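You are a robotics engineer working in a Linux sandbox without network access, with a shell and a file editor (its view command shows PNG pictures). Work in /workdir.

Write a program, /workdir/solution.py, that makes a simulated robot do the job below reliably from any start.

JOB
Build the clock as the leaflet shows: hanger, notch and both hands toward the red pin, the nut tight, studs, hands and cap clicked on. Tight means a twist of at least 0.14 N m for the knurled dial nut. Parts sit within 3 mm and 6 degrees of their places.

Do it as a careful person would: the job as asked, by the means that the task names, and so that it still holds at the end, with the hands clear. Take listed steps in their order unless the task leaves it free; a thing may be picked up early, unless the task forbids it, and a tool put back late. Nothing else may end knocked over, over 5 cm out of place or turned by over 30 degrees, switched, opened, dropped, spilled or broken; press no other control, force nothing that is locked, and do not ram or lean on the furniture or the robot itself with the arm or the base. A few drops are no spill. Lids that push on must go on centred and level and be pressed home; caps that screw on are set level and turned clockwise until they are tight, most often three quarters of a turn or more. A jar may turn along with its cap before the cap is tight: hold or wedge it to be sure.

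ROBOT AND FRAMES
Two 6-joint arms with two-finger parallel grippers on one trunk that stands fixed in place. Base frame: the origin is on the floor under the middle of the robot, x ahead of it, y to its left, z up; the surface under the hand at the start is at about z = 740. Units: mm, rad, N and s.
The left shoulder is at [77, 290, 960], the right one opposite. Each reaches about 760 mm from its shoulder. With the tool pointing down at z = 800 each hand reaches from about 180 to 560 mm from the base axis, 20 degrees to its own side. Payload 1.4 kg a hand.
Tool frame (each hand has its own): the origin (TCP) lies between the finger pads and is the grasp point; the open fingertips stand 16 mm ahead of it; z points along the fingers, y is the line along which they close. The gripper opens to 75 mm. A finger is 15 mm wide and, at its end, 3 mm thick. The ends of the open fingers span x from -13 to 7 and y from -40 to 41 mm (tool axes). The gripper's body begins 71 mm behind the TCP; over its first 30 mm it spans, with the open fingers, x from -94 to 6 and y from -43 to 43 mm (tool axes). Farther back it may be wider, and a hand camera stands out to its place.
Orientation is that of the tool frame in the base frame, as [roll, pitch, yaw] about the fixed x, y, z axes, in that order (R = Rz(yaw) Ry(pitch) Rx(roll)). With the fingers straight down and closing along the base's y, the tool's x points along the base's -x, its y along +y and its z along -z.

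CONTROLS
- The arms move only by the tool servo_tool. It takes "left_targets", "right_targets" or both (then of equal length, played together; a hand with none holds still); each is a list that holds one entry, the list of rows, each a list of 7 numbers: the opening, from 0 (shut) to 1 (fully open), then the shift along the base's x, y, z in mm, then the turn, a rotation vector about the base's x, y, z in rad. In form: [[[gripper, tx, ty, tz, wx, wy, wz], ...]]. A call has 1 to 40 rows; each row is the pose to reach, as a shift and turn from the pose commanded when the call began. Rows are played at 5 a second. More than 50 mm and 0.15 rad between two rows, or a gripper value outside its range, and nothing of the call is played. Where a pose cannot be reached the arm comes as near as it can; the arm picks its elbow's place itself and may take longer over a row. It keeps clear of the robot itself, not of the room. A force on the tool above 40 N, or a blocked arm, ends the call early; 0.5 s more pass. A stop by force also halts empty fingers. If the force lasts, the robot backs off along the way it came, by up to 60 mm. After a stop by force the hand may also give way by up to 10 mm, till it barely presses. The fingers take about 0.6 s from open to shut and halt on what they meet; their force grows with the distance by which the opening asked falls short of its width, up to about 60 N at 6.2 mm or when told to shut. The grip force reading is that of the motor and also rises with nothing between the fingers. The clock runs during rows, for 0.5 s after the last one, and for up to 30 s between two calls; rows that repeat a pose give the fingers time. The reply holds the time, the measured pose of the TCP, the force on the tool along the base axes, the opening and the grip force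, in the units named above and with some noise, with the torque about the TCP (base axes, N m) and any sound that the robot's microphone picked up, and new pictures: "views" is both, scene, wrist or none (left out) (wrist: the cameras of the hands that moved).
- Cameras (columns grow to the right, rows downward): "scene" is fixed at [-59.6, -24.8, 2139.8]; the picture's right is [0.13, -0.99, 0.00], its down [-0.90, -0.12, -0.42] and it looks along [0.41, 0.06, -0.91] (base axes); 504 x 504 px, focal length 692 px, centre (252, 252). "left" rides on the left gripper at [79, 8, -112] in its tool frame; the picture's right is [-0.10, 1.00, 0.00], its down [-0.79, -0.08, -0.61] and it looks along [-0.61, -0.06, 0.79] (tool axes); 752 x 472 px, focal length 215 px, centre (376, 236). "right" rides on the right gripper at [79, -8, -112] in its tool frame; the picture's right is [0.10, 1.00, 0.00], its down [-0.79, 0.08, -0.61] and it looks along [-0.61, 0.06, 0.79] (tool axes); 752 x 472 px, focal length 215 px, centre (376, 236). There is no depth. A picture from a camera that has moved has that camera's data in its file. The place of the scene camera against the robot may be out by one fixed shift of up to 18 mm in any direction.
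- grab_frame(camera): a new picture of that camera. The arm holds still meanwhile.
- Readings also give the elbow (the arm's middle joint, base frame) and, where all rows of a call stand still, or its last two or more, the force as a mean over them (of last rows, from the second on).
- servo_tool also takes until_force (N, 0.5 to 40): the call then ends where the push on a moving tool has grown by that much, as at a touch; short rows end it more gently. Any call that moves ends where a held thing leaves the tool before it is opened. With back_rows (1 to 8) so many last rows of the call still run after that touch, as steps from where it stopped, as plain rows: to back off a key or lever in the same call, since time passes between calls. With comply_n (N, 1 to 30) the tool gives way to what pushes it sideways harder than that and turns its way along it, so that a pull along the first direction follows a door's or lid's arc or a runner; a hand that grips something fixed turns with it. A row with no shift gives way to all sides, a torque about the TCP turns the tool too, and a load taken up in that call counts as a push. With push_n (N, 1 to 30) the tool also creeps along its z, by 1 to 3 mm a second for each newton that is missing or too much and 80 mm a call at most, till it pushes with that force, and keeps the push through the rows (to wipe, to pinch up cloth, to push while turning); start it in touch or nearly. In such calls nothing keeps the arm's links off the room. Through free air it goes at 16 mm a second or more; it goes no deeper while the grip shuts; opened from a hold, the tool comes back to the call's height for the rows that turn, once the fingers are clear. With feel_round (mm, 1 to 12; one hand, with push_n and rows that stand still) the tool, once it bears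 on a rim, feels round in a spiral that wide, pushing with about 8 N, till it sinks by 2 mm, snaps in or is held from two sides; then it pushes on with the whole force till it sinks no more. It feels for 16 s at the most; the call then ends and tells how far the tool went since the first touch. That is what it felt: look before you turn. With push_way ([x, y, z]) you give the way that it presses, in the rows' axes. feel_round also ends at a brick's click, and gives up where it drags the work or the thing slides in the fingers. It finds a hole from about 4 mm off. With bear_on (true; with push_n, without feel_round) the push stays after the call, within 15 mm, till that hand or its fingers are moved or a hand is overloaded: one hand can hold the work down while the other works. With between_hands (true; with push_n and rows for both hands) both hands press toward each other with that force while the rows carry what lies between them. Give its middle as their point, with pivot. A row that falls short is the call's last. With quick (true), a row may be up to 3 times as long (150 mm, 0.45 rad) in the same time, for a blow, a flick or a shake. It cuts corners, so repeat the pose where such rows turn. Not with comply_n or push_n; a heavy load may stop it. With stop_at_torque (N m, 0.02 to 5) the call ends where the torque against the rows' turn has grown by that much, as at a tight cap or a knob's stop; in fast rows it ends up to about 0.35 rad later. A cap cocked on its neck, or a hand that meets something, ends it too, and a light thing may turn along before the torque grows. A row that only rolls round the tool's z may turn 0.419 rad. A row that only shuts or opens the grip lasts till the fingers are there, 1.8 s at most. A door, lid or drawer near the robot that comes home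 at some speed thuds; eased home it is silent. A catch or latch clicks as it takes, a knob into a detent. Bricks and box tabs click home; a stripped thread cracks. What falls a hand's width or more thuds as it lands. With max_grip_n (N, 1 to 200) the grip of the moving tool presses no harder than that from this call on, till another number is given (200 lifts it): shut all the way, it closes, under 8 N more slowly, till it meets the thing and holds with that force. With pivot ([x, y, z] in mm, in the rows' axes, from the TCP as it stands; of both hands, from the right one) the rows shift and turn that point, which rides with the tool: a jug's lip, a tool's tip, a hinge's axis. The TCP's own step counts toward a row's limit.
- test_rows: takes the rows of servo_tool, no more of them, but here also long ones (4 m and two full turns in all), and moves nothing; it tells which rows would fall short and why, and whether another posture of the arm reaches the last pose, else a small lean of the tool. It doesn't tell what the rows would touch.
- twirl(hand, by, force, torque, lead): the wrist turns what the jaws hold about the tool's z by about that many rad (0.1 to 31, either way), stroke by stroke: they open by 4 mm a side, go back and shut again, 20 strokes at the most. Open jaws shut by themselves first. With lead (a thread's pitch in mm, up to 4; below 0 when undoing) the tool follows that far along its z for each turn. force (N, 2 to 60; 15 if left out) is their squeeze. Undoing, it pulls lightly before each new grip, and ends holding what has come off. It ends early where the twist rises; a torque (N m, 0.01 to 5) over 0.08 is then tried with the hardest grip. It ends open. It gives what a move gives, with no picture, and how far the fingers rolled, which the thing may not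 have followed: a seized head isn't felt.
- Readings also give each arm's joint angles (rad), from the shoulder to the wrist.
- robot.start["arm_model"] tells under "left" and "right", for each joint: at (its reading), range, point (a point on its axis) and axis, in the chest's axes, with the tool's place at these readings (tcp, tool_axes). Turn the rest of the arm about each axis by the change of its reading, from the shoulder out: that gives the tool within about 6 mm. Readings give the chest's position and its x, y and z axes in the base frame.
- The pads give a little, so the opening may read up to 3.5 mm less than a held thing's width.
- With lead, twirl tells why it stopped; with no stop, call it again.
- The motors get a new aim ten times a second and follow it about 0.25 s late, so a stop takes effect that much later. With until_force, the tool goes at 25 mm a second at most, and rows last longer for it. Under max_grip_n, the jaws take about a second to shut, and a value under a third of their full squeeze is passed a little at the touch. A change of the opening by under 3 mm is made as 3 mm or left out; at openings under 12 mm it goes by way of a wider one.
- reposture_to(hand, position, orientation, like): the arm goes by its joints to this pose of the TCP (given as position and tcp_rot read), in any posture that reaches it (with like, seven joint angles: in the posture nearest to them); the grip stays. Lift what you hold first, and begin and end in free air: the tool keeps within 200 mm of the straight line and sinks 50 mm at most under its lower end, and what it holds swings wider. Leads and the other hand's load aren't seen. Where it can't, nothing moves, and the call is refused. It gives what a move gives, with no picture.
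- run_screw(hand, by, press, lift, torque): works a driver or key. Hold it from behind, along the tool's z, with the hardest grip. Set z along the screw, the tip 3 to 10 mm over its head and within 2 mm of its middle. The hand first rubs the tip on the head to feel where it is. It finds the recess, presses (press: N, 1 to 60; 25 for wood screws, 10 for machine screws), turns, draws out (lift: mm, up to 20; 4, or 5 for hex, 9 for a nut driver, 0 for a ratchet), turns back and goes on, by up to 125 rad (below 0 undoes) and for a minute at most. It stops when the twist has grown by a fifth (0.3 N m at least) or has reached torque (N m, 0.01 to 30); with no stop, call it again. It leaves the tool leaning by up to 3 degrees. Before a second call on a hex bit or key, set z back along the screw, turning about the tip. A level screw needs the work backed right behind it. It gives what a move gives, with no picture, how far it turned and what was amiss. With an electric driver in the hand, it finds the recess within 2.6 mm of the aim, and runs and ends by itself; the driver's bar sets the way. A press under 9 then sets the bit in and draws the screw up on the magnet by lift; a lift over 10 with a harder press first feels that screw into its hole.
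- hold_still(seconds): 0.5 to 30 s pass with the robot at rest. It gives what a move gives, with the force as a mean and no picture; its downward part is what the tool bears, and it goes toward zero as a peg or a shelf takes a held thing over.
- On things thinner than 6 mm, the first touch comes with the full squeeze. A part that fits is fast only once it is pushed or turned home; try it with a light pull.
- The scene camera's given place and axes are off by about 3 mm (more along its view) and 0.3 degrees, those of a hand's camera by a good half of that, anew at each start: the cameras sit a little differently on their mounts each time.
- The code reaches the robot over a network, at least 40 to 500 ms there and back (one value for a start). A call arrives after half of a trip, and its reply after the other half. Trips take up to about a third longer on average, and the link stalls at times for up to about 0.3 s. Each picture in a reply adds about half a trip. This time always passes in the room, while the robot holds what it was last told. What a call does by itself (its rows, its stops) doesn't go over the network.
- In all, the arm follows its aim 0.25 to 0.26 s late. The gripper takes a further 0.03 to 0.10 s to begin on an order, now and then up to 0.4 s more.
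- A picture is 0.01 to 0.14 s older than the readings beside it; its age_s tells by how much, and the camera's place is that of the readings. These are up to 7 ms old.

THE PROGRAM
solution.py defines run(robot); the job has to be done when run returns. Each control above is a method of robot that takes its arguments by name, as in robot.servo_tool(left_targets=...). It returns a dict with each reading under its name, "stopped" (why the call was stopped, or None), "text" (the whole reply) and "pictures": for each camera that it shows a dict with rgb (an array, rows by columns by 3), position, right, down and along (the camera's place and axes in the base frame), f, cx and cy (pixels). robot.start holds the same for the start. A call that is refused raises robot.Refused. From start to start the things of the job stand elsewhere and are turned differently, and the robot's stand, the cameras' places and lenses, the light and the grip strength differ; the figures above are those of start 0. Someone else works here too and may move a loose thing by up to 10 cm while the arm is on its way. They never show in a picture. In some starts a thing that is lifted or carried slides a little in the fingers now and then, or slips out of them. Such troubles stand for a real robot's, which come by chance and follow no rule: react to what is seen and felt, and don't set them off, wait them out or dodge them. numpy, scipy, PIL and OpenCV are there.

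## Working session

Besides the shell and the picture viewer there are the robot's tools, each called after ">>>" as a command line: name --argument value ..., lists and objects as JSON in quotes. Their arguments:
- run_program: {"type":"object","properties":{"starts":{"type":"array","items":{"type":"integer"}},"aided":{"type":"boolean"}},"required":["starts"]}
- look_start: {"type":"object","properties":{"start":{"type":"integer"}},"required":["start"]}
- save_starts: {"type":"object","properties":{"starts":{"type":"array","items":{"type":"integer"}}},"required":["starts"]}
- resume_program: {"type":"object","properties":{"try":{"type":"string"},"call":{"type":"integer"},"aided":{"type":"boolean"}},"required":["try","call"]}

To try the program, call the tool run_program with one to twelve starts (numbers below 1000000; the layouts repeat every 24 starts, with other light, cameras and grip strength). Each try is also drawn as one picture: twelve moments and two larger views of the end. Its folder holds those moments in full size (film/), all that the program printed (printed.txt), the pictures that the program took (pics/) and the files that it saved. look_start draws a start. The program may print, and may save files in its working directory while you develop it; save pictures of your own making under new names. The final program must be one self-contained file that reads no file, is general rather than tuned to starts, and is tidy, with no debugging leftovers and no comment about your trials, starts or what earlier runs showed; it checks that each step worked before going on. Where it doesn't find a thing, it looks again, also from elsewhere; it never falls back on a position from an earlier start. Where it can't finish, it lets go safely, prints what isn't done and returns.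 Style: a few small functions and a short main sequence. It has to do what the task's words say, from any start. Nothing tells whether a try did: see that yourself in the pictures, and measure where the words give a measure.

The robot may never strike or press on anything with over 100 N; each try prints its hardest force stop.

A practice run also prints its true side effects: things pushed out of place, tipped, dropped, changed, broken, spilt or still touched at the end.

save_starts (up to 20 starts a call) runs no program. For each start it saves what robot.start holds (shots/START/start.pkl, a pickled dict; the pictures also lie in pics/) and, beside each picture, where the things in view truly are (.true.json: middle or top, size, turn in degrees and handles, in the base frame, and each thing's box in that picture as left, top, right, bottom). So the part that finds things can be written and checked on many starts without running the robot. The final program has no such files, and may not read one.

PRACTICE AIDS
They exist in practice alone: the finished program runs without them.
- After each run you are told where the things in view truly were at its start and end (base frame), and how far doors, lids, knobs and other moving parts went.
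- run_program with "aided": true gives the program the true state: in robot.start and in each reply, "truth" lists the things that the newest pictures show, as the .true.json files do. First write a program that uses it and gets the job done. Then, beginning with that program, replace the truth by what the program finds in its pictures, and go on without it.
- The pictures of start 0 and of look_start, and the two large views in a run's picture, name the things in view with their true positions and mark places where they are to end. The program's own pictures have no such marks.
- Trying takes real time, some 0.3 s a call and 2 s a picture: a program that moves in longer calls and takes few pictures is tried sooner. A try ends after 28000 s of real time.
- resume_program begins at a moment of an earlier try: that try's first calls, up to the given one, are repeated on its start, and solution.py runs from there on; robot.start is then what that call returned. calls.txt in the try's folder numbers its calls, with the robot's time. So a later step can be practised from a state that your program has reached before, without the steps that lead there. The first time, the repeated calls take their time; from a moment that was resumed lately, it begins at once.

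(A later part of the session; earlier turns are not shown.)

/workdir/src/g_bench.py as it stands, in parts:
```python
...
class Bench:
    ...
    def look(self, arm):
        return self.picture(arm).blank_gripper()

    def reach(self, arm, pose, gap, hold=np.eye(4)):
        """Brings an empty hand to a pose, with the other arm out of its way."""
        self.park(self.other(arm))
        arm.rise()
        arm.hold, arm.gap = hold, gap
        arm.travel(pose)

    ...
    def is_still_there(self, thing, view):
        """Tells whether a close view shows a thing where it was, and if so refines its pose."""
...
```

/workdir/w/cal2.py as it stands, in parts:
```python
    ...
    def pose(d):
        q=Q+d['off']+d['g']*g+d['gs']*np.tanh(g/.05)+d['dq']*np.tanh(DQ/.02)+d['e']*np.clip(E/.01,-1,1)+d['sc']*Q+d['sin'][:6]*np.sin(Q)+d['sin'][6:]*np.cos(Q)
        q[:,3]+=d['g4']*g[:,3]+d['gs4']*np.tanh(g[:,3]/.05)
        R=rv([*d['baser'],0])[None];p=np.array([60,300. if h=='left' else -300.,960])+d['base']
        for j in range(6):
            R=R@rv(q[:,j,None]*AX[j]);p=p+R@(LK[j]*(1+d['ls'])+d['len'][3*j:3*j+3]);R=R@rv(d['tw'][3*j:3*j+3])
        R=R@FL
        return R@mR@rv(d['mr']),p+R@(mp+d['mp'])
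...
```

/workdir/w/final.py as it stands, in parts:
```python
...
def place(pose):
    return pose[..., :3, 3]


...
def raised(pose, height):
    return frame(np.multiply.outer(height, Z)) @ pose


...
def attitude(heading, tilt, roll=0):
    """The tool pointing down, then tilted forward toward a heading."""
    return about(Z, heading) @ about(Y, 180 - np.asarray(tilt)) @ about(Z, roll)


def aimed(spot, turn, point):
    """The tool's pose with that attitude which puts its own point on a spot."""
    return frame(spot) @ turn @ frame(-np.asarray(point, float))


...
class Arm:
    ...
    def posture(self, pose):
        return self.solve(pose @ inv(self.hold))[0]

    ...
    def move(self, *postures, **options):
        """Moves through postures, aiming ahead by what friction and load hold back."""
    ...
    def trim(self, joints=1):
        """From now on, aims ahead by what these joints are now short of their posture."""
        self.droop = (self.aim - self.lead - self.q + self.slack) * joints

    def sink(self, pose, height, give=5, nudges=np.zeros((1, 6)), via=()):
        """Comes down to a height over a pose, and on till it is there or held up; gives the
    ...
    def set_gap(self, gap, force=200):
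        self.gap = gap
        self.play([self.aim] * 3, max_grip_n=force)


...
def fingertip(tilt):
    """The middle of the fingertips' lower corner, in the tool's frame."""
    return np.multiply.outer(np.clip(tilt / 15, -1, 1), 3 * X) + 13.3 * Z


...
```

```bash
cd /workdir; cat src/f_planning.py src/g_bench.py; cat w/dev.py; cat w/cfg.py
```

```text
# -------------------------------------------------------------------- planning

# How a part is taken: its width there, the height of the fingertips' middle on it, the squeeze.
GRIPS = {
    "movement": (8, 24, 60), "rubber washer": (24, 4.3, 4), "brass washer": (21.8, 4.3, 15),
    "nut": (21, 6, 60), "stud": (13.8, 9.5, 60), "hour hand": (13.8, 7.5, 60),
    "minute hand": (13.8, 7.5, 60), "cap": (13, 7.8, 60),
}
ROOM = 11                               # by which the fingers open wider than a part
HEADINGS, TILTS = np.arange(0, 360, 10), np.arange(-30, 61, 5)
TURNS = about(Z, HEADINGS)
BALLS = np.array(                       # that fill a hand up to its wrist: centre and radius
    [(0, 0, 8, 10), (-10, 0, -12, 20), (35, 0, -105, 22), (79, 0, -112, 24)]
    + [(x, side * y, z, 27) for x, y, z in ((-28, 12, -38), (-20, 20, -72), (-68, 20, -72))
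       for side in (1, -1)]
    + [(-44, 0, -125, 36), (-44, 0, -180, 38)], float)
TRUNK = Thing("trunk", np.eye(4), [(None, box((0, 165), (-400, 400), (0, 905)))])


def fingertip(tilt):
    """The middle of the fingertips' lower corner, in the tool's frame."""
    return np.multiply.outer(np.clip(tilt / 15, -1, 1), 3 * X) + 13.3 * Z


def square_grasps(thing):
    """Poses of the tool in a part's frame that close squarely across its axis, and their costs."""
    heading, tilt = box(HEADINGS, np.arange(-140, 220, 5) if thing.name == "stud" else TILTS).T
    over_blade = thing.name.endswith("hand") * (abs(np.sin(np.radians(heading))) > .4)
    height = GRIPS[thing.name][1] + (thing.name == "stud") * np.clip(9 * np.cos(np.radians(tilt)), -4.5, 4.5)
    return aimed(np.outer(height, Z), attitude(heading, tilt), fingertip(tilt)), 2 * over_blade


def rough_grasps(thing):
    """The same for grasps that only do to bring a part, as it lies, out into the open."""
    width, height, _ = GRIPS[thing.name]
    heading, tilt, roll = box(HEADINGS, TILTS, np.arange(-40, 41, 10)).T
    turns, spot = attitude(heading, tilt, roll), place(thing.pose @ frame(height * Z))
    dip = abs(turns[:, 2, 1]) * (width + ROOM + 5) / 2
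    lift = np.maximum(thing.corners()[:, 2].min() + dip + 4.3 - spot[2], 0)
    return inv(thing.pose) @ raised(aimed(spot, turns, fingertip(tilt)), lift), abs(roll) / 3


def hand_points(width):
    """Points on the hand with its camera, and where its fingers pass as they close on a width."""
    depths, *section = np.array(FINGER[::-1]).T
    ball = box(*[(-1, -.4, .4, 1)] * 3)
    points = [box(np.linspace(-94, 6, 6), np.linspace(-44, 44, 5), (-64, -100)),
              box((-76, -12), (-32, 32), (-140, -200)),
              17 * ball / norm(ball, axis=1)[:, None] + (79, 0, -112)]
    for z in (16.3, 14.9, 11, 6, 0, -7, -15, -25, -37, -52):
        low, high, thick = (np.interp(z, depths, values) for values in section)
        across = np.linspace(width / 2, (width + ROOM) / 2 + thick, 3)
        points.append(box(np.linspace(low, high, 3 if z > -10 else 5), np.r_[across, -across], (z,)))
    return np.concatenate(points)


def sunk(points, tops):
    """How far each set of points reaches into what stands on a map."""
    return (tops[cell_at(points)] - points[..., 2]).max(-1)


def effort(arm, tools, width, tops):
    """How awkward each pose of the tool is for an arm, infinite where it won't do."""
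    q, spare = arm.solve(tools)
    spare = np.minimum(spare, arm.solve(raised(tools, 20))[1])
    can = np.flatnonzero(spare > 0)
    points = hand_points(width)
    points[points[:, 0] > 60, 1] += 8 * arm.side
    points = carry(tools[can], points)
    tilt = np.degrees(np.arcsin(-tools[can, 2, 0]))
    cost = np.full(len(tools), np.inf)
    cost[can] = 20 / (spare[can] + 3) + ((tilt - 25) / 25) ** 2 + (q[can, 4:] ** 2).sum(1) / 4
    for margin, penalty in ((2, np.inf), (4, 2), (6, 1), (10, .5)):
        cost[can[sunk(points, widened(tops, margin)) > -1]] += penalty
    return cost


def efforts(arms, thing, grasps, poses, tops, slant, toll=None):
    """The effort of holding a part in each pose, by each arm and grasp whose fingers then close
    along a line with no more than that slant. A toll for the tool's poses may come on top."""
    up = np.einsum("pi,gij->pgj", poses[:, 2, :3], grasps[:, :3, :3])
    which = np.nonzero((abs(up[..., 1]) < slant) & (up[..., 2] < -.49) & (up[..., 0] < .55))
    tools = poses[which[0]] @ grasps[which[1]]
    _, first, same = np.unique((tools.reshape(-1, 16) @ np.sqrt(np.arange(2, 18))).round(9),
                               return_index=True, return_inverse=True)
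    table = np.full((len(poses), len(arms), len(grasps)), np.inf, np.float32)
    for k, arm in enumerate(arms):
        cost = effort(arm, tools[first], GRIPS[thing.name][0], tops)
        if toll:
            cost[cost < np.inf] += toll(arm, tools[first][cost < np.inf])
        table[which[0], k, which[1]] = cost[same]
    return table


def crowding(arm, tools, others):
    """How much each pose of an arm's tool and each one of the other arm's get in each other's way."""
    mine, theirs = (carry(poses, BALLS[:, :3]) for poses in (tools, others))
    gap = np.min([(norm(mine[:, None, None, k] - theirs, axis=-1) - BALLS[:, 3]).min(-1) - radius
                  for k, radius in enumerate(BALLS[:, 3])], 0)
    crossed = arm.side * (mine[:, None, -1, 1] - theirs[:, -1, 1]) < 100
    return np.where(crossed | (gap < 20), np.inf, np.maximum(5 - gap / 10, 0) ** 2)


def free_poses(thing, lying, tops, count):
    """Poses in which a part, lying in one of these ways, fits on free spots before both arms."""
    room = cv2.distanceTransform(np.uint8(tops < TABLE), cv2.DIST_L2, 5) * CELL
    merit = np.minimum(room, 60) - norm(CELLS - (370, 0), axis=-1) / 6 - 100 * (room < 25)
    poses = []
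    for _ in range(count):
        spot = CELLS[np.unravel_index(merit.argmax(), MAP_SIZE)]
        merit[norm(CELLS - spot, axis=-1) < 70] = -np.inf
        poses += [frame((*spot, TABLE)) @ TURNS @ way for way in lying]
    poses = np.concatenate(poses)
    return poses[sunk(thing.corners(poses) * (1, 1, 0) + TABLE * Z, widened(tops, 12)) < 0]


def next_move(arms, thing, goals, tops, toll):
    """The first move of the easiest way to bring a part to one of the goals, if need be by way of
    free spots: (arm, grasp, where to, whether that is a goal), or None."""
    leans = (0, 50, 100, 180) if thing.name == "stud" else ()
    rests = free_poses(thing, [resting(thing, lean) for lean in leans] or [np.eye(4)], tops, 4)
    poses, (grasps, costs) = np.concatenate([goals, rests]), square_grasps(thing)
    now = efforts(arms, thing, grasps, thing.pose[None], tops, .08)
    then = np.concatenate([efforts(arms, thing, grasps, goals, tops, .08, toll),
                           efforts(arms, thing, grasps, rests, tops, .08)])
    left = np.r_[np.zeros(len(goals)), np.full(len(rests), np.inf)]
    for _ in range(3):
        onward = (then + left[:, None, None]).min(0) + costs
        left[len(goals):] = (then[len(goals):] + onward).min((1, 2)) + 4
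    total = now + costs + then + left[:, None, None]
    target, arm, grasp = np.unravel_index(total.argmin(), total.shape)
    if total.min() < np.inf:
        return arms[arm], grasps[grasp], poses[target], target < len(goals)


def least_effort(arms, thing, tops):
    """How awkward the easiest grasp of a part is, as it lies."""
    grasps, costs = rough_grasps(thing)
    return (efforts(arms, thing, grasps, thing.pose[None], tops, 1) + costs).min()


def move_aside(arms, thing, tops, tops_later):
    """The easiest move that brings a part, as it lies, to a free spot."""
    grasps, costs = rough_grasps(thing)
    now = efforts(arms, thing, grasps, thing.pose[None], tops, 1)[0] + costs
    best = np.argsort(now.min(0))[:30]
    lying = frame(-place(thing.pose) * (1, 1, 0) - thing.corners()[:, 2].min() * Z) @ thing.pose
    rests = free_poses(thing, [lying], tops_later, 3)
    total = now[:, best] + efforts(arms, thing, grasps[best], rests, np.maximum(tops, tops_later), 1)
    target, arm, grasp = np.unravel_index(total.argmin(), total.shape)
    if total.min() < np.inf:
        return arms[arm], grasps[best[grasp]], rests[target], False


# ------------------------------------------------------------------- the bench

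PARTS = ("movement", "minute hand", "hour hand", "rubber washer", "nut", "brass washer", "cap",
         "stud", "stud", "stud", "stud")
CUP_TOP = TABLE + 52

# Poses to look from: bearing, distance from the arm's root, height, heading off the bearing, tilt
# and roll. They are given for the left arm and mirrored for the right one.
PARK = (50, 300, 970, 0, 0, 0)
LOOKS = ((45, 330, 960, 0, 5, 0), (35, 300, 890, 10, -10, -20), (30, 450, 920, -10, 20, 30),
         (20, 320, 940, -25, 30, -10), (0, 485, 900, 15, 13, -15), (-5, 540, 890, -10, 42, 50),
         (-10, 400, 875, 50, 30, -5), (-10, 300, 875, 0, -12, -50), (-20, 460, 965, 0, 22, 10),
         (-30, 455, 880, 75, 5, 15), (-35, 520, 875, -70, 30, 15), (-38, 520, 875, 0, 18, -15),
         (-45, 400, 875, 25, 40, -45), (-55, 340, 890, 15, 0, 55), (-58, 440, 960, -15, 15, 0))


def outlook(arm, look):
    bearing, distance, height, heading, tilt, roll = look
    spot = place(arm.root @ about(Z, arm.side * bearing) @ frame(distance * X))
    return frame((*spot[:2], height)) @ attitude(arm.side * (bearing + heading), tilt, arm.side * roll)


class Bench:
    """The arms and what they know of the things before them."""

    def __init__(self, robot):
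        self.robot, self.arms = robot, [Arm(robot, "left"), Arm(robot, "right")]
        self.jig, self.dial, self.cup, self.rack, self.rail = (
            Thing(name) for name in ("jig", "dial", "cup", "rack", "rail"))
        self.loose, self.built = [Thing(name) for name in PARTS], []
        self.table, self.leaflet = np.ones(MAP_SIZE, bool), np.zeros(MAP_SIZE, bool)

    def things(self, *but):
        every = [self.jig, self.dial, self.cup, self.rack, self.rail] + self.loose + self.built
        return [thing for thing in every if thing.pose is not None and thing not in but]

    def note_built(self, part):
        self.loose.remove(part)
        self.built.append(part)

    def tops(self, things):
        return np.maximum(relief(things + [TRUNK]), np.float32(np.where(self.leaflet, 2000, TABLE - 4)))

    def other(self, arm):
        return self.arms[arm is self.arms[0]]

    def park(self, arm):
        if not arm.parked:
            arm.rise()
            arm.hold = np.eye(4)
            arm.travel(outlook(arm, PARK))
            arm.rise()
            arm.parked = True

    def picture(self, arm):
        return View(arm, self.robot.grab_frame(camera=arm.name)["pictures"][arm.name])

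    def look(self, arm):
        return self.picture(arm).blank_gripper()

    def reach(self, arm, pose, gap, hold=np.eye(4)):
        """Brings an empty hand to a pose, with the other arm out of its way."""
        self.park(self.other(arm))
        arm.rise()
        arm.hold, arm.gap = hold, gap
        arm.travel(pose)

    def picture_from(self, arm, tool, gap):
        self.reach(arm, tool, gap)
        return self.picture(arm)

    def survey(self):
        """Looks the table over with both hands, calibrates the arms and finds the things."""
        views = []
        for arm in self.arms:
            View(arm, self.robot.start["pictures"][arm.name])
            own = [self.picture_from(arm, outlook(arm, look), 30 if k % 5 == 2 else 75)
                   for k, look in enumerate(LOOKS)]
            calibrate_mount(arm, own)
            views += [view.blank_gripper() for view in own]
        calibrate_roughly(self.arms, views)
        for _ in range(2):
            for thing in self.things():
                thing.pose = None
            self.table = table_map(views)
            for thing in (self.jig, self.dial):
                if not self.find(thing, views, .35):
                    self.search(thing, (450, 0))
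            self.leaflet = leaflet_map(views, self.jig)
            self.cup.pose = raised(self.dial.pose, TABLE - CUP_TOP)
            for thing in [self.rack, self.rail] + self.loose:
                self.find(thing, views, .35)
            calibrate_finely(self.arms, views, self.things())

    def floors(self, thing):
        """The level tops on which a thing may lie: their heights, and the cells where it can't."""
        others = [other for other in self.things(thing, self.dial)
                  if (thing.name, other.name) not in (("stud", "nut"), ("dial", "cup"))]
        yield CUP_TOP if thing is self.dial else TABLE, ~self.table | self.leaflet | footprint(others)
        if thing.has_fallen:
            tops = relief(self.things(thing))
            for top, cells in zip(*np.unique(tops[tops > 0], return_counts=True)):
                if cells > 500:
                    yield float(top), tops != top

    def find(self, thing, views, least):
        """Looks for a thing all over the views; tells whether it was found."""
        size, results = np.ptp(thing.pieces[0][1][:, 1]), [(least, None)]
        for k, (floor, taken) in enumerate(self.floors(thing)):
            for spot in likely_spots(thing, views, taken, floor):
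                match, pose = locate(thing, views, spot, stances(thing), max(3, size / 14))
                if match > least and not taken[cell_at(carry(pose, thing.pieces[0][1]).mean(0))]:
                    results.append((match - .1 * (k > 0), pose))
                    if match > SURE:
                        break
        thing.pose = max(results, key=lambda result: result[0])[1]
        return thing.pose is not None

    def looks_round(self, spot):
        """Three views of a spot from different sides."""
        arm = min(self.arms, key=lambda arm: norm(place(arm.root) - spot))
        bearing = heading_of(spot - place(arm.root))
        for side, tilt in ((-45, 35), (0, 5), (45, 35)):
            tools = aimed(spot, attitude(bearing + side, TILTS[4:16]), (55, 0, 145))
            ease = np.minimum(arm.solve(tools)[1], 15) - abs(TILTS[4:16] - tilt) / 10
            with suppress(Trouble):
                yield self.picture_from(arm, tools[ease.argmax()], 60).blank_gripper()

    def search(self, thing, spot):
        """Looks for a thing from one place after another, beginning near a spot. How a stud lies
        shows only in several views."""
        tour = [(arm, outlook(arm, look)) for arm in self.arms for look in LOOKS]
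        tour.sort(key=lambda stop: norm(place(stop[1] @ frame(60 * Z))[:2] - spot[:2]))
        thing.pose, views = None, []
        for count, (arm, tool) in enumerate(tour):
            least = max(.6 - .03 * count, .35)
            views.append(self.picture_from(arm, tool, 60).blank_gripper())
            if self.find(thing, views, least) and thing.name == "stud":
                views += self.looks_round(place(thing.pose))
                self.find(thing, views, least)
            if thing.pose is not None:
                return
        raise Trouble(f"the {thing.name} can't be found")

    def is_still_there(self, thing, view):
        """Tells whether a close view shows a thing where it was, and if so refines its pose."""
        near = [other for other in self.things(thing)
                if norm(other.corners() - place(thing.pose), axis=1).min() < 90]
        view.allow_for_glare(thing, near)
        stance = frame(-place(thing.pose)) @ thing.pose
        match, pose = locate(thing, [view], place(thing.pose), [stance[None]], 4)
        if match < .45 or thing.distance_to(pose) > 6:
            return False
        thing.pose = pose
        return True
# development wrapper: logs, checkpoints, resume
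import os;os.environ['OPENBLAS_NUM_THREADS']='1';os.environ['OMP_NUM_THREADS']='1'
import sys,pickle,json,glob,time,types,traceback,builtins
M=types.ModuleType('clk');sys.modules['clk']=M
for f in sorted(glob.glob('/workdir/src/*.py')):exec(compile(open(f).read(),f,'exec'),M.__dict__)
import numpy as np,cv2
from numpy.linalg import inv,norm
np.set_printoptions(precision=1,suppress=True,linewidth=200)
CFG={};exec(open('/workdir/w/cfg.py').read(),CFG)
LOG=[];M.TRIES=CFG.get('tries',M.TRIES);M.LANDINGS=CFG.get('landings',M.LANDINGS)
def log(*a):
    open('log.txt','a').write(' '.join(('%.2f'%x if isinstance(x,float) else str(x)) for x in a)+'\n')
def say(*a):
    log('##',*a)
    if isinstance(a[0],Exception) and not isinstance(a[0],M.Trouble):log(traceback.format_exc()[-1200:])
    if not str(a[0]).startswith('  '):builtins.print(*a)
M.print=say
class Rob:
    def __init__(s,r):s.r=r;s.start=r.start;s.Refused=r.Refused;s.n=0;s.t=0;s.truth=[];s.pics=0
    def __getattr__(s,k):
        f=getattr(s.r,k)
        def g(**kw):
            t0=time.time();o=f(**kw);s.n+=1;open('times.txt','a').write('%d %s %.1f %.1f\n'%(s.n,k,o.get('time',s.t)-s.t,time.time()-t0));s.t=o.get('time',s.t)
            if o.get('truth'):s.truth=o['truth']
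            if k=='grab_frame':s.pics+=1
            if o.get('stopped') or o.get('heard') or 'out of reach' in o['text']:log('   !!',s.n,o.get('stopped'),o.get('heard'),' '.join(l for l in o['text'].split('\n') if 'reach' in l)[:400] if 'out of reach' in o['text'] else '',*([o['left_joint angles'],o['right_joint angles']] if 'out of reach' in o['text'] else []))
            return o
        return g
R=None
def tru(name,near=None):
    c=[t for t in R.truth if (name in t['name'] and not(name=='dial' and ('nut' in t['name'] or 'washer' in t['name'] or 'stud' in t['name'])))]
    if near is not None:c.sort(key=lambda t:norm(np.array(t['centre'][:2])-near[:2]))
    return 'TRUE %s yaw %s tilt %s'%(c[0]['centre'],c[0].get('yaw'),c[0].get('tilt')) if c else ''
def desc(T):return '%s h%.0f t%.0f r%.0f'%(M.place(T),M.wrapped(M.heading_of(T[:3,1])-90),np.degrees(np.arcsin(-T[2,0])),np.degrees(np.arcsin(T[2,1])))
def wrap(owner,name,pre=None,post=None):
    f=getattr(owner,name)
    def g(*a,**k):
        if pre:pre(*a,**k)
        o=f(*a,**k)
        if post:post(o,*a,**k)
        return o
    setattr(owner,name,g)
wrap(M,'pick',lambda b,a,t,g:log(R.n,'pick',a.name,t.name,M.place(t.pose),'lean %.0f'%M.lean_of(t.pose),desc(t.pose@g)),lambda o,b,a,t,g:log(R.n,'  picked, opening',a.opening,'tool off',M.place(a.tool)-M.place(t.pose@g)))
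wrap(M,'put_down',lambda b,a,p:log(R.n,'put_down',a.name,M.place(p),'lean %.0f'%M.lean_of(p),desc(p@inv(a.hold))))
wrap(M.Bench,'search',lambda b,t,s:log(R.n,'search',t.name,np.array(s)),lambda o,b,t,s:log(R.n,'  found',M.place(t.pose),'lean %.0f'%M.lean_of(t.pose),tru(t.name,M.place(t.pose))))
def still(o,b,t,v):log(R.n,'  still',o,None if t.pose is None else M.place(t.pose),'yaw',None if t.pose is None else M.yaw_of(t.pose),tru(t.name,M.place(t.pose)))
wrap(M.Bench,'is_still_there',None,still)
H={}
wrap(M,'line_up',lambda b,a,base,s,e:(H.update(h=a.hold),log(R.n,'line_up',a.name,desc(s@inv(a.hold)),'spare %.0f'%a.solve(s@inv(a.hold))[1])),lambda o,b,a,base,s,e:log(R.n,'  hold change',a.held[:3,:3]@M.place(inv(H['h'])@a.hold),'%.1f deg'%M.yaw_of(inv(H['h'])@a.hold),'seat change',M.place(o)-M.place(s),'held',M.place(a.held),tru(a.load.name,M.place(s))))
wrap(M.Arm,'sink',None,lambda o,a,p,*r,**k:log(R.n,'    sink',a.name[0],M.place(a.held)-M.place(p),'F',a.reply[a.name+'_force']))
wrap(M.Arm,'press',None,lambda o,a,f:log(R.n,'    press',a.name[0],f,M.place(a.held),'F',a.reply[a.name+'_force'],a.heard))
wrap(M.Arm,'push',lambda a,f:H.update(p=M.place(a.held)),lambda o,a,f:log(R.n,'    push',a.name[0],f,'moved',M.place(a.held)-H['p'],a.heard))
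wrap(M.Arm,'can_follow',None,lambda o,a,p:log(R.n,'    can_follow',o,desc(a.true_pose(p[-1]))))
wrap(M,'build_in',lambda b,a,base,s:H.update(n=a.load.name),lambda o,b,a,base,s:log(R.n,'  built',M.place(s),tru(H['n'],M.place(s))))
wrap(M,'leave_clicked',lambda b,a,s:H.update(n=a.load.name),lambda o,b,a,s:log(R.n,'  built',M.place(s)))
wrap(M.Arm,'set_gap',None,lambda o,a,g,*r:(CFG.get('gaps') or (g==0 and r and r[0]<20)) and log(R.n,'    gap',g,a.opening,desc(a.tool)))
FITS=[]
def fitlog(o,t,views,*a,**k):
    if len(views)==1 and CFG.get('draw',1) and H.get('on'):
        v=views[0];FITS.append((R.n,t.name,t.pose,t.pieces,o,v))
wrap(M,'fit',None,fitlog)
def flush():
    seen={}
    for n,name,pose,pieces,o,v in FITS:
        seen.setdefault(n,dict(rgb=cv2.imencode('.jpg',v.rgb,[1,97])[1],camera=v.camera,tool=v.tool,q=v.q,gap=v.gap,arm=v.arm.name,f=v.focus,mid=v.middle,fits=[]))['fits'].append((name,pose,o))
    for n,d in seen.items():pickle.dump(d,open(f'v{n}.pkl','wb'))
    FITS.clear()
def save(b,k):
    b.robot=None
    for a in b.arms:a.robot=None;a.reply={x:y for x,y in a.reply.items() if x!='pictures'}
    pickle.dump((b,k,R.n),open(f'ck{k}.pkl','wb'))
    b.robot=R
    for a in b.arms:a.robot=R
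def run(robot):
    global R
    R=Rob(robot);t0=time.time()
    if CFG.get('resume'):
        b,k,R.n=pickle.load(open('/workdir/runs/'+CFG['resume'],'rb'));b.robot=R
        for a in b.arms:a.robot=R
        b.__dict__.setdefault('table',np.ones(M.MAP_SIZE,bool))
        for t in b.things()+b.loose:t.__dict__.setdefault('has_fallen',False)
    else:b,k=M.Bench(R),0
    try:
        while k<min(len(M.STEPS),CFG.get('until',99)):
            H['on']=k>0
            log('=====',k,M.STEPS[k][0],'call',R.n,'time',R.t,'real %.0f'%(time.time()-t0))
            ok=M.attempt(b,M.STEPS[k][1]);flush()
            if not ok:break
            if k==0:
                for t in b.things():log('   ',t.name,M.place(t.pose),'yaw %.1f lean %.0f'%(M.yaw_of(t.pose),M.lean_of(t.pose)))
                log('    missing',[t.name for t in b.loose+[b.rack,b.rail] if t.pose is None])
            k+=1;save(b,k)
        if CFG.get('extra'):CFG['extra'](M,b,R,log)
        for a in b.arms:M.attempt(b,lambda b:b.park(a))
    except Exception:
        flush();say(traceback.format_exc()[-900:])
    say('END at step',k,'of',len(M.STEPS),'calls',R.n,'time',R.t,'real %.0f'%(time.time()-t0))
until=99;tries=3
```

```bash
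cd /workdir; cat w/l.sh; ls runs | tail -5; w/l.sh 074_start26 220 | grep -v "twist\|stroke" | sed -n '/===== 9/,$p' | head -70
```

```text
#!/bin/bash
# show log of newest run(s): l.sh [pattern]
d=$(ls -d /workdir/runs/${1:-*}* | tail -1); cut -c1-${2:-190} $d/log.txt; date
072_start36
073_start37
073_start51
074_start26
074_start39
===== 9 stud 2 call 384 time 1259.50 real 1108
386 pick right stud [ 739.4 -242.   740. ] lean 0 [ 730.8 -245.1  764.1] h20 t55 r0
389   still True [ 736.9 -240.9  740. ] yaw 0.00 TRUE [739.0, -244.0, 747.0] yaw -104.0 tilt 0
392     sink r [ 0.1 -2.6  0. ] F [-3.5, -0.5, -0.6]
394 search stud [ 736.9 -240.9  740. ]
## the stud can't be found
480 pick right stud [ 687.4 -253.2  740. ] lean 0 [ 681.1 -253.2  766.1] h0 t40 r0
483   still True [ 687.1 -254.5  740. ] yaw 0.00 TRUE [687.0, -255.0, 747.0] yaw -155.0 tilt 0
486     sink r [ 2.9  0.  -0.4] F [0.8, -0.7, 0.0]
487   picked, opening 12.10 tool off [ 3.   0.  -1.2]
487 line_up right [582.2   0.5 814.9] h30 t40 r-0 spare 41
490   hold change [0.2 0.  0.3] -0.0 deg seat change [-0.2 -1.1 -0.5] held [584.3   2.7 808.6] TRUE [585.0, 1.0, 816.0] yaw -124.0 tilt 1
491     can_follow True [466.4  51.  810.7] h-30 t50 r0
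493     sink l [ 4.6 -4.7 14.2] F [0.8, -0.3, 2.4]
494     press l 6 [480.6  40.5 799.6] F [0.9, -0.4, 6.7] snap
496     sink r [0.4 0.6 5.1] F [0.8, 0.9, 3.5]
   !! 497 None snap 
497     push r 23 moved [-0.4 -0.6  0. ] snap
498   built [585.    2.1 790. ]
===== 10 stud 3 call 498 time 1732.70 real 1496
500 pick right stud [ 391.9 -347.4  740. ] lean 0 [ 385.8 -346.3  766.1] h-10 t40 r0
503   still True [ 397.7 -347.4  740. ] yaw 0.00 TRUE [392.0, -348.0, 747.0] yaw -153.0 tilt 0
505     sink r [-1.7 -1.  -0.9] F [-1.0, 0.3, 1.0]
506   picked, opening 12.10 tool off [-1.1 -1.  -0.7]
506 line_up right [446.5  -1.9 815.4] h30 t39 r0 spare 149
509   hold change [0.3 0.2 1.5] -0.0 deg seat change [0.3 0.8 0.2] held [450.4   0.2 808. ] TRUE [450.0, -2.0, 815.0] yaw -112.0 tilt 0
510     can_follow True [560.7  50.  812.9] h-45 t30 r-0
512     sink l [ 0.1 -1.5 13.5] F [-2.7, 0.8, 3.5]
513     press l 6 [565.7  43.1 797.7] F [2.7, -1.5, 6.7] snap
515     sink r [1.4 1.1 4.6] F [-0.3, -0.6, 3.0]
   !! 516 None snap 
516     push r 23 moved [-0.1 -0.3 -0.7] snap
517   built [452.6   1.7 790. ]
===== 11 stud 4 call 517 time 1792.60 real 1547
519 search stud [573.4 237.8 740. ]
## the stud can't be found
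607 search stud [573.4 237.8 740. ]
## the stud can't be found
685 search stud [573.4 237.8 740. ]
## the stud can't be found
## END at step 11 of 15 calls 772 time 2972.40 real 2532
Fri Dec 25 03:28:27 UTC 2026
```

```bash
cd /workdir; for r in runs/0[67]*; do echo $r; grep -h -B12 "picked, opening" $r/log.txt 2>/dev/null | grep "pick \|picked\|still" | cut -c1-170 | head -0; done; grep -h "picked" runs/0[67]*/log.txt | cut -c1-120 | tail -70
```

```text
runs/060_start69
runs/061_start69
runs/062_start69
runs/063_start69
runs/064_start35
runs/065_start35
runs/066_start35
runs/067_start35
runs/068_start35
runs/069_start32
runs/070_start46
runs/071_start46
runs/072_start27
runs/072_start36
runs/073_start37
runs/073_start51
runs/074_start26
runs/074_start39
111   picked, opening 19.90 tool off [-0.7 -0.2  0.6]
208   picked, opening 19.90 tool off [-0.4  0.8  0.4]
226   picked, opening 19.60 tool off [-0.4  0.4  0.5]
321   picked, opening 12.30 tool off [-1.2  0.2 -0.7]
345   picked, opening 11.80 tool off [-0.4  0.4 -0.1]
369   picked, opening 12.00 tool off [-1.1 -0.9 -0.1]
423   picked, opening 12.00 tool off [ 0.8 -2.4  0.7]
479   picked, opening 12.00 tool off [ 1.3 -3.2  0.8]
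79   picked, opening 6.30 tool off [-1.9 -0.  -0.5]
99   picked, opening 20.90 tool off [-0.1 -1.7  0.9]
164   picked, opening 19.60 tool off [-2.6 -3.2  0.5]
184   picked, opening 19.40 tool off [-2.   0.1  0.4]
284   picked, opening 12.10 tool off [-1.8  0.7 -1.2]
476   picked, opening 12.40 tool off [ 0.1  1.7 -2.4]
76   picked, opening 11.60 tool off [-1.  -0.4 -0.9]
93   picked, opening 6.20 tool off [-0.7  0.1 -0.1]
113   picked, opening 21.10 tool off [-1.7 -0.4  0.1]
182   picked, opening 19.80 tool off [ 0.2 -0.6  0.3]
200   picked, opening 19.80 tool off [-2.9 -0.2 -1. ]
294   picked, opening 12.20 tool off [-1.9  0.6 -1.3]
316   picked, opening 14.00 tool off [-1.1 -0.8  0.3]
342   picked, opening 12.00 tool off [-1.2  1.2 -1. ]
369   picked, opening 12.10 tool off [ 1.8 -0.8  0.8]
393   picked, opening 12.30 tool off [0.4 0.9 0.1]
417   picked, opening 12.00 tool off [-0.2  1.9  0.1]
436   picked, opening 12.00 tool off [-0.3 -0.8 -0.8]
460   picked, opening 11.80 tool off [-1.3 -0.7 -0.1]
92   picked, opening 12.20 tool off [-0.4 -1.3 -1.4]
191   picked, opening 6.30 tool off [ 0.5 -1.7 -0.3]
241   picked, opening 6.30 tool off [ 0.2 -0.9 -0.2]
261   picked, opening 20.10 tool off [-1.9 -0.1  0.2]
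276   picked, opening 20.50 tool off [0.5 1.3 0.2]
341   picked, opening 19.50 tool off [-1.5 -1.1 -0.5]
361   picked, opening 19.10 tool off [-1.5  0.2 -1.2]
455   picked, opening 12.20 tool off [-1.1 -0.7 -1. ]
474   picked, opening 12.20 tool off [-1.3 -0.3 -1. ]
512   picked, opening 11.90 tool off [ 1.  -2.  -0.7]
88   picked, opening 6.30 tool off [ 0.2 -1.5  0.4]
108   picked, opening 21.00 tool off [-1.5 -1.4  0.9]
159   picked, opening 19.60 tool off [-1.  -0.3  0.1]
179   picked, opening 19.20 tool off [-2.1  0.7  0.3]
282   picked, opening 11.90 tool off [-0.3 -1.4  0.4]
303   picked, opening 12.20 tool off [-1.7  0.2 -0.3]
323   picked, opening 12.20 tool off [ 1.1  2.6 -0.9]
344   picked, opening 12.60 tool off [-0.2  1.6 -0.3]
374   picked, opening 12.20 tool off [0.9 3.4 0.1]
401   picked, opening 11.90 tool off [-2.2  3.9 -0.8]
488   picked, opening 12.20 tool off [-0.   1.1 -1.1]
513   picked, opening 11.90 tool off [ 0.2  1.1 -0.9]
529   picked, opening 11.90 tool off [-0.5  0.7 -0.1]
546   picked, opening 11.50 tool off [-1.3 -0.9  0.1]
81   picked, opening 6.30 tool off [-0.3 -0.9  0.1]
103   picked, opening 21.20 tool off [-0.5 -0.7  1. ]
160   picked, opening 19.70 tool off [-1.6 -1.8  1. ]
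181   picked, opening 19.40 tool off [ 3.  -2.8 -0.7]
373   picked, opening 12.10 tool off [ 0.1 -4.1  0.6]
487   picked, opening 12.10 tool off [ 3.   0.  -1.2]
506   picked, opening 12.10 tool off [-1.1 -1.  -0.7]
77   picked, opening 12.20 tool off [-1.  -0.4  0.2]
99   picked, opening 6.30 tool off [-0.3 -0.8 -0.3]
120   picked, opening 20.40 tool off [-2.2 -0.8  0.5]
171   picked, opening 19.60 tool off [-1.3  0.6 -1. ]
196   picked, opening 20.00 tool off [-1.7  1.  -0.8]
484   picked, opening 12.20 tool off [-0.4 -1.3 -0.4]
505   picked, opening 12.60 tool off [-1.1  1.3 -2.5]
526   picked, opening 12.60 tool off [-0.7  0.9 -2.6]
547   picked, opening 12.20 tool off [-2.3  0.6 -1.1]
567   picked, opening 12.90 tool off [-1.  -1.1 -0.9]
590   picked, opening 12.60 tool off [-0.3  0.8 -0.6]
613   picked, opening 11.80 tool off [-0.6 -0.2 -0.7]
```

```bash
cd /workdir; cat runs/074_start26/printed.txt | tail -20; ls runs/074_start26 | head -50 | tr '\n' ' '; sed -n 384,396p runs/074_start26/calls.txt; cat w/vv.py; python3 w/vv.py 074_start26 389
```

```text
the stud can't be found
the stud can't be found
the stud can't be found
the stud can't be found
END at step 11 of 15 calls 772 time 2972.4 real 2532
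calls.txt ck1.pkl ck10.pkl ck11.pkl ck2.pkl ck3.pkl ck4.pkl ck5.pkl ck6.pkl ck7.pkl ck8.pkl ck9.pkl film film.png log.txt pics printed.txt solution.py times.txt v106.pkl v118.pkl v122.pkl v126.pkl v133.pkl v136.pkl v151.pkl v155.pkl v163.pkl v173.pkl v176.pkl v184.pkl v197.pkl v200.pkl v287.pkl v368.pkl v376.pkl v389.pkl v397.pkl v399.pkl v401.pkl v408.pkl v411.pkl v414.pkl v417.pkl v419.pkl v483.pkl v490.pkl v503.pkl v509.pkl v522.pkl 384 1259.5 s servo_tool
385 1261.5 s servo_tool
386 1263.8 s servo_tool
387 1271.9 s servo_tool
388 1276.6 s servo_tool
389 1276.8 s grab_frame
390 1279.0 s servo_tool
391 1281.1 s servo_tool
392 1282.4 s servo_tool
393 1283.9 s servo_tool
394 1285.4 s servo_tool
395 1288.3 s servo_tool
396 1293.2 s servo_tool
# vv.py RUN call[:name] ... -> crops with fitted outlines (w/a.png); 'F' suffix = full picture
exec(open('/workdir/w/base.py').read())
d=sorted(glob.glob('/workdir/runs/'+sys.argv[1]+'*'))[-1];ims=[]
def getview(d,n):
    D=pickle.load(open(f'{d}/v{n}.pkl','rb'));v=View.__new__(View);v.rgb=cv2.imdecode(D['rgb'],1);v.camera,v.focus,v.middle,v.tool,v.gap=D['camera'],D['f'],D['mid'],D['tool'],D['gap'];return v,D
for a in sys.argv[2:]:
    full=a.endswith('F');v,D=getview(d,a.rstrip('F'))
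    print(a,[(n,round(float(o),2),place(p).round(1).tolist()) for n,p,o in D['fits']])
    T=[Thing(n,p) for n,p,o in D['fits']];small=[t for t in T if t.name not in('dial','jig')] or T
    if full:ims.append(draw(v,T,sc=1,reach=0));continue
    p=v.project(small[0].corners());c=(p.min(0)+p.max(0))/2;r=int(min(np.ptp(p,axis=0).max()/2+22,190));c=np.clip(c,(0,0),(751,471)).astype(int)
    B=(c[0]-r,c[1]-r,c[0]+r,c[1]+r);ims+=[draw(v,[],B,300/2/r),draw(v,small[:1]+[t for t in T if t not in small],B,300/2/r,reach=0)]
sheet(ims,2 if full else 4)
389 [('stud', 0.89, [736.9, -240.9, 740.0])]
```

View /workdir/w/a.png

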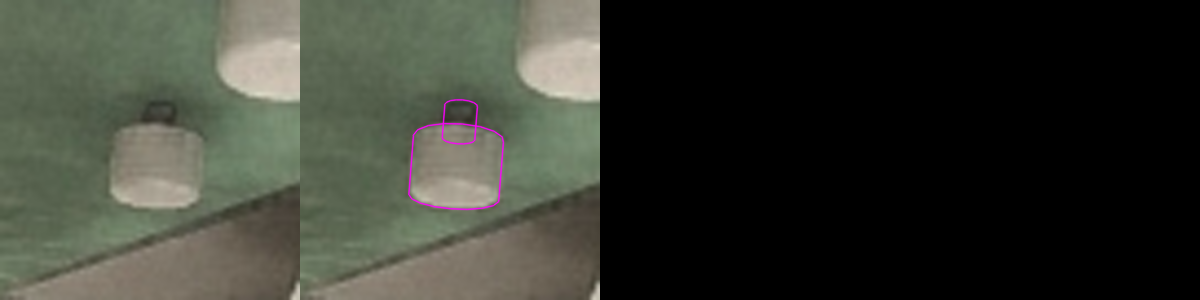

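```bash
cd /workdir; ls runs/074_start26/pics | sed -n '60,100p' | tr '\n' ' '; python3 w/vv.py 074_start26 389F 397F 399F 401F; cp w/a.png w/b.png
```

```text
086_right.png 090_right.json 090_right.png 093_right.json 093_right.png 096_right.json 096_right.png 100_left.json 100_left.png 108_left.json 108_left.png 119_left.json 119_left.png 124_right.json 124_right.png 134_right.json 134_right.png 147_right.json 147_right.png 152_left.json 152_left.png 157_right.json 157_right.png 165_left.json 165_left.png 168_left.json 168_left.png 184_left.json 184_left.png 189_right.json 189_right.png 197_right.json 197_right.png 208_right.json 208_right.png 212_right.json 212_right.png 220_right.json 220_right.png 234_right.json 234_right.png 389F [('stud', 0.89, [736.9, -240.9, 740.0])]
397F [('stud', 0.31, [434.1, 106.8, 740.0]), ('stud', 0.0, [435.3, 103.6, 749.0]), ('stud', 0.28, [436.3, 110.5, 754.0]), ('stud', 0.41, [424.4, 113.9, 746.9]), ('stud', 0.35, [425.0, 112.3, 746.9]), ('stud', 0.31, [438.0, 116.0, 746.9]), ('stud', 0.38, [442.6, 117.5, 746.9]), ('stud', 0.38, [436.8, 122.4, 746.9]), ('stud', 0.28, [425.6, 117.2, 746.9]), ('stud', 0.43, [427.8, 115.8, 742.1]), ('stud', 0.34, [431.3, 104.3, 742.1]), ('stud', 0.49, [435.2, 116.5, 742.1]), ('stud', 0.41, [437.2, 119.6, 742.1]), ('stud', 0.27, [430.3, 117.7, 742.1]), ('stud', 0.35, [428.5, 121.0, 742.1]), ('stud', 0.0, [747.0, -198.5, 740.0]), ('stud', 0.0, [754.6, -166.5, 740.0]), ('stud', 0.0, [755.2, -16.7, 740.0]), ('stud', 0.27, [753.2, -136.1, 740.0]), ('stud', 0.25, [743.6, -138.4, 749.0]), ('stud', 0.0, [747.0, -144.5, 754.0]), ('stud', 0.31, [750.0, -146.0, 746.9]), ('stud', 0.37, [756.5, -148.9, 746.9]), ('stud', 0.35, [762.3, -146.4, 746.9]), ('stud', 0.0, [755.2, -142.3, 746.9]), ('stud', 0.34, [753.1, -127.2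, 746.9]), ('stud', 0.34, [749.3, -136.1, 746.9]), ('stud', 0.23, [749.2, -139.3, 742.1]), ('stud', 0.29, [754.8, -152.5, 742.1]), ('stud', 0.3, [760.2, -146.8, 742.1]), ('stud', 0.52, [760.8, -140.5, 742.1]), ('stud', 0.0, [756.1, -138.4, 742.1]), ('stud', 0.37, [752.7, -138.5, 742.1]), ('stud', 0.25, [756.5, -118.6, 740.0]), ('stud', 0.0, [746.0, -125.7, 749.0]), ('stud', 0.0, [747.0, -131.0, 754.0]), ('stud', 0.0, [739.7, -130.3, 746.9]), ('stud', 0.0, [749.8, -133.6, 746.9]), ('stud', 0.0, [755.2, -128.7, 746.9]), ('stud', 0.0, [755.2, -127.3, 746.9]), ('stud', 0.37, [761.9, -117.0, 746.9]), ('stud', 0.28, [751.7, -117.1, 746.9]), ('stud', 0.0, [742.4, -130.1, 742.1]), ('stud', 0.27, [757.8, -130.5, 742.1]), ('stud', 0.29, [761.9, -133.1, 742.1]), ('stud', 0.29, [763.4, -126.0, 742.1]), ('stud', 0.3, [758.9, -118.8, 742.1]), ('stud', 0.35, [752.3, -120.9, 742.1]), ('stud', 0.0, [747.0, -114.0, 740.0]), ('stud', 0.32, [756.3, 12.2, 740.0]), ('stud', 0.31, [745.5, -3.0, 749.0]), ('stud', 0.0, [756.6, 4.2, 754.0]), ('stud', 0.0, [753.2, -6.4, 746.9]), ('stud', 0.0, [749.9, -6.0, 746.9]), ('stud', 0.0, [764.2, 7.2, 746.9]), ('stud', 0.0, [756.3, 5.3, 746.9]), ('stud', 0.29, [760.2, 29.6, 746.9]), ('stud', 0.39, [750.3, 12.5, 746.9]), ('stud', 0.0, [751.1, -4.8, 742.1]), ('stud', 0.0, [756.8, -3.5, 742.1]), ('stud', 0.0, [752.4, -3.0, 742.1]), ('stud', 0.0, [763.3, 0.8, 742.1]), ('stud', 0.0, [752.4, 7.5, 742.1]), ('stud', 0.35, [755.5, 13.5, 742.1])]
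399F [('stud', 0.31, [434.1, 106.8, 740.0]), ('stud', 0.0, [435.3, 103.6, 749.0]), ('stud', 0.28, [436.3, 110.5, 754.0]), ('stud', 0.41, [424.4, 113.9, 746.9]), ('stud', 0.35, [425.0, 112.3, 746.9]), ('stud', 0.31, [438.0, 116.0, 746.9]), ('stud', 0.38, [442.6, 117.5, 746.9]), ('stud', 0.38, [436.8, 122.4, 746.9]), ('stud', 0.28, [425.6, 117.2, 746.9]), ('stud', 0.43, [427.8, 115.8, 742.1]), ('stud', 0.34, [431.3, 104.3, 742.1]), ('stud', 0.49, [435.2, 116.5, 742.1]), ('stud', 0.41, [437.2, 119.6, 742.1]), ('stud', 0.27, [430.3, 117.7, 742.1]), ('stud', 0.35, [428.5, 121.0, 742.1])]
401F [('stud', 0.47, [542.6, 119.7, 740.0]), ('stud', 0.54, [536.9, 110.4, 749.0]), ('stud', 0.27, [543.2, 125.8, 754.0]), ('stud', 0.49, [536.8, 115.6, 746.9]), ('stud', 0.55, [538.3, 114.1, 746.9]), ('stud', 0.43, [544.6, 113.8, 746.9]), ('stud', 0.25, [552.0, 118.1, 746.9]), ('stud', 0.37, [540.0, 132.3, 746.9]), ('stud', 0.34, [535.2, 118.7, 746.9]), ('stud', 0.42, [540.8, 116.7, 742.1]), ('stud', 0.41, [541.8, 114.2, 742.1]), ('stud', 0.46, [545.0, 117.5, 742.1]), ('stud', 0.46, [548.3, 120.3, 742.1]), ('stud', 0.0, [541.9, 124.5, 742.1]), ('stud', 0.36, [543.1, 121.4, 742.1]), ('stud', 0.6, [621.8, 39.8, 740.0]), ('stud', 0.58, [614.4, 31.7, 749.0]), ('stud', 0.64, [624.7, 42.6, 754.0]), ('stud', 0.59, [613.4, 40.3, 746.9]), ('stud', 0.53, [622.2, 32.9, 746.9]), ('stud', 0.57, [626.9, 32.3, 746.9]), ('stud', 0.6, [631.9, 41.9, 746.9]), ('stud', 0.61, [620.1, 51.3, 746.9]), ('stud', 0.46, [616.4, 49.4, 746.9]), ('stud', 0.56, [618.6, 37.7, 742.1]), ('stud', 0.55, [621.7, 36.1, 742.1]), ('stud', 0.59, [627.9, 38.9, 742.1]), ('stud', 0.69, [630.1, 38.5, 742.1]), ('stud', 0.59, [623.6, 47.1, 742.1]), ('stud', 0.69, [618.2, 48.0, 742.1])]
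```

```bash
cd /workdir; cat > w/cfg.py <<'E'
until=2;tries=1;resume='074_start26/ck2.pkl'
def extra(M,b,R,log):
    import numpy as np,cv2
    t=max([p for p in b.loose if p.name=='stud'],key=lambda p:p.pose[0,3])
    arm=b.arms[1]
    tool=M.aimed(M.place(t.pose)+14*M.Z,M.attitude(20,55),M.fingertip(55))
    g=M.inv(t.pose)@tool
    def snap(n):
        o=R.grab_frame(camera='right');cv2.imwrite(f's{n}.png',o['pictures']['right']['rgb'][...,::-1])
        log(n,[ (x['name'],x['centre'],x.get('tilt')) for x in R.truth if 'stud' in x['name'] and x['centre'][0]>650],arm.opening,M.place(arm.held),arm.reply['right_force'])
    b.reach(arm,M.raised(t.pose,30),13.8+11,M.inv(g));snap(0)
    log(b.is_still_there(t,b.look(arm)),M.place(t.pose))
    arm.move(*arm.posture(M.raised(t.pose,np.array([23,16]))),step=6);snap(1)
    arm.trim(M.AXES@M.Y)
    h=arm.sink(t.pose,1,give=3);snap(2);arm.droop=np.zeros(6)
    arm.set_gap(0,60);snap(3)
    arm.move(arm.posture(M.raised(t.pose,20)));snap(4)
    arm.move(arm.posture(M.raised(t.pose,0)));arm.set_gap(25)
E
```

```text
(no output)
```

>>> resume_program --try "074_start26" --call 74 --aided true

```text
start 26: the program ran to its end; ended at 202 s after 16 calls; force stops 0; side effects: none; picture: runs/075_start26/film.png
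truly, at the start (base frame, mm): clock movement middle [382.0, 207.0, 769.0], turned -147.0 degrees; poured dial middle [575.0, 235.0, 795.0], turned -125.0 degrees; rubber washer middle [405.0, -72.0, 741.0], turned -155.0 degrees; brass washer middle [354.0, -180.0, 741.0], turned -173.0 degrees; knurled dial nut middle [743.0, -293.0, 744.0], turned -12.0 degrees; hour stud middle [492.0, -200.0, 747.0], turned -72.0 degrees; hour stud middle [392.0, -348.0, 747.0], turned -153.0 degrees; short hour hand middle [494.0, 274.0, 744.0], turned 88.0 degrees; long minute hand middle [645.0, 122.0, 744.0], turned 137.0 degrees
truly, at the end (base frame, mm): clock movement middle [382.0, 207.0, 769.0], turned -147.0 degrees; poured dial middle [575.0, 235.0, 795.0], turned -125.0 degrees; rubber washer middle [405.0, -72.0, 741.0], turned -155.0 degrees; brass washer middle [354.0, -180.0, 741.0], turned -173.0 degrees; knurled dial nut middle [743.0, -293.0, 744.0], turned -12.0 degrees; hour stud middle [492.0, -200.0, 747.0], turned -72.0 degrees; hour stud middle [392.0, -348.0, 747.0], turned -153.0 degrees; hour stud middle [737.0, -242.0, 747.0], turned -103.0 degrees; hour stud middle [687.0, -255.0, 747.0], turned -155.0 degrees; short hour hand middle [494.0, 274.0, 744.0], turned 88.0 degrees; long minute hand middle [645.0, 122.0, 744.0], turned 137.0 degrees; centre cap middle [537.0, -195.0, 745.0], turned 151.0 degrees
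END at step 2 of 15 calls 90 time 201.8 real 17
```

```bash
cd /workdir; w/l.sh 075 250; python3 -c "
import cv2,numpy as np
ims=[cv2.imread(f'runs/075_start26/s{k}.png') for k in range(5)]
ims=[cv2.resize(i[150:330,266:506][::-1,::-1],None,fx=2,fy=2,interpolation=cv2.INTER_CUBIC) for i in ims]+[np.zeros((360,480,3),np.uint8)]
cv2.imwrite('w/a.png',np.vstack([np.hstack(ims[:3]),np.hstack(ims[3:])]))"
```

```text
0 [('hour stud', [739.0, -244.0, 747.0], 0), ('hour stud', [687.0, -255.0, 747.0], 0)] 25.20 [ 738.9 -244.7  769.7] [0.5, 0.2, 1.0]
77   still True [ 738.4 -240.2  740. ] yaw 0.00 TRUE [739.0, -244.0, 747.0] yaw -104.0 tilt 0
True [ 738.4 -240.2  740. ]
1 [('hour stud', [739.0, -244.0, 747.0], 0), ('hour stud', [687.0, -255.0, 747.0], 0)] 25.20 [ 736.2 -239.7  753.1] [-2.5, -0.4, 0.8]
81     sink r [ 1.9  1.  -0.4] F [-2.4, -1.1, 0.8]
2 [('hour stud', [739.0, -244.0, 747.0], 0), ('hour stud', [687.0, -255.0, 747.0], 0)] 25.20 [ 740.3 -239.1  739.6] [-2.4, -1.1, 0.8]
3 [('hour stud', [739.0, -242.0, 748.0], 2), ('hour stud', [687.0, -255.0, 747.0], 0)] 11.90 [ 742. -239.  741.] [0.2, -0.9, 0.3]
4 [('hour stud', [734.0, -243.0, 761.0], 2), ('hour stud', [687.0, -255.0, 747.0], 0)] 11.90 [ 737.1 -238.7  755.6] [13.9, 0.5, -3.1]
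## END at step 2 of 15 calls 90 time 201.80 real 17
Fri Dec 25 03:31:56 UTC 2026
```

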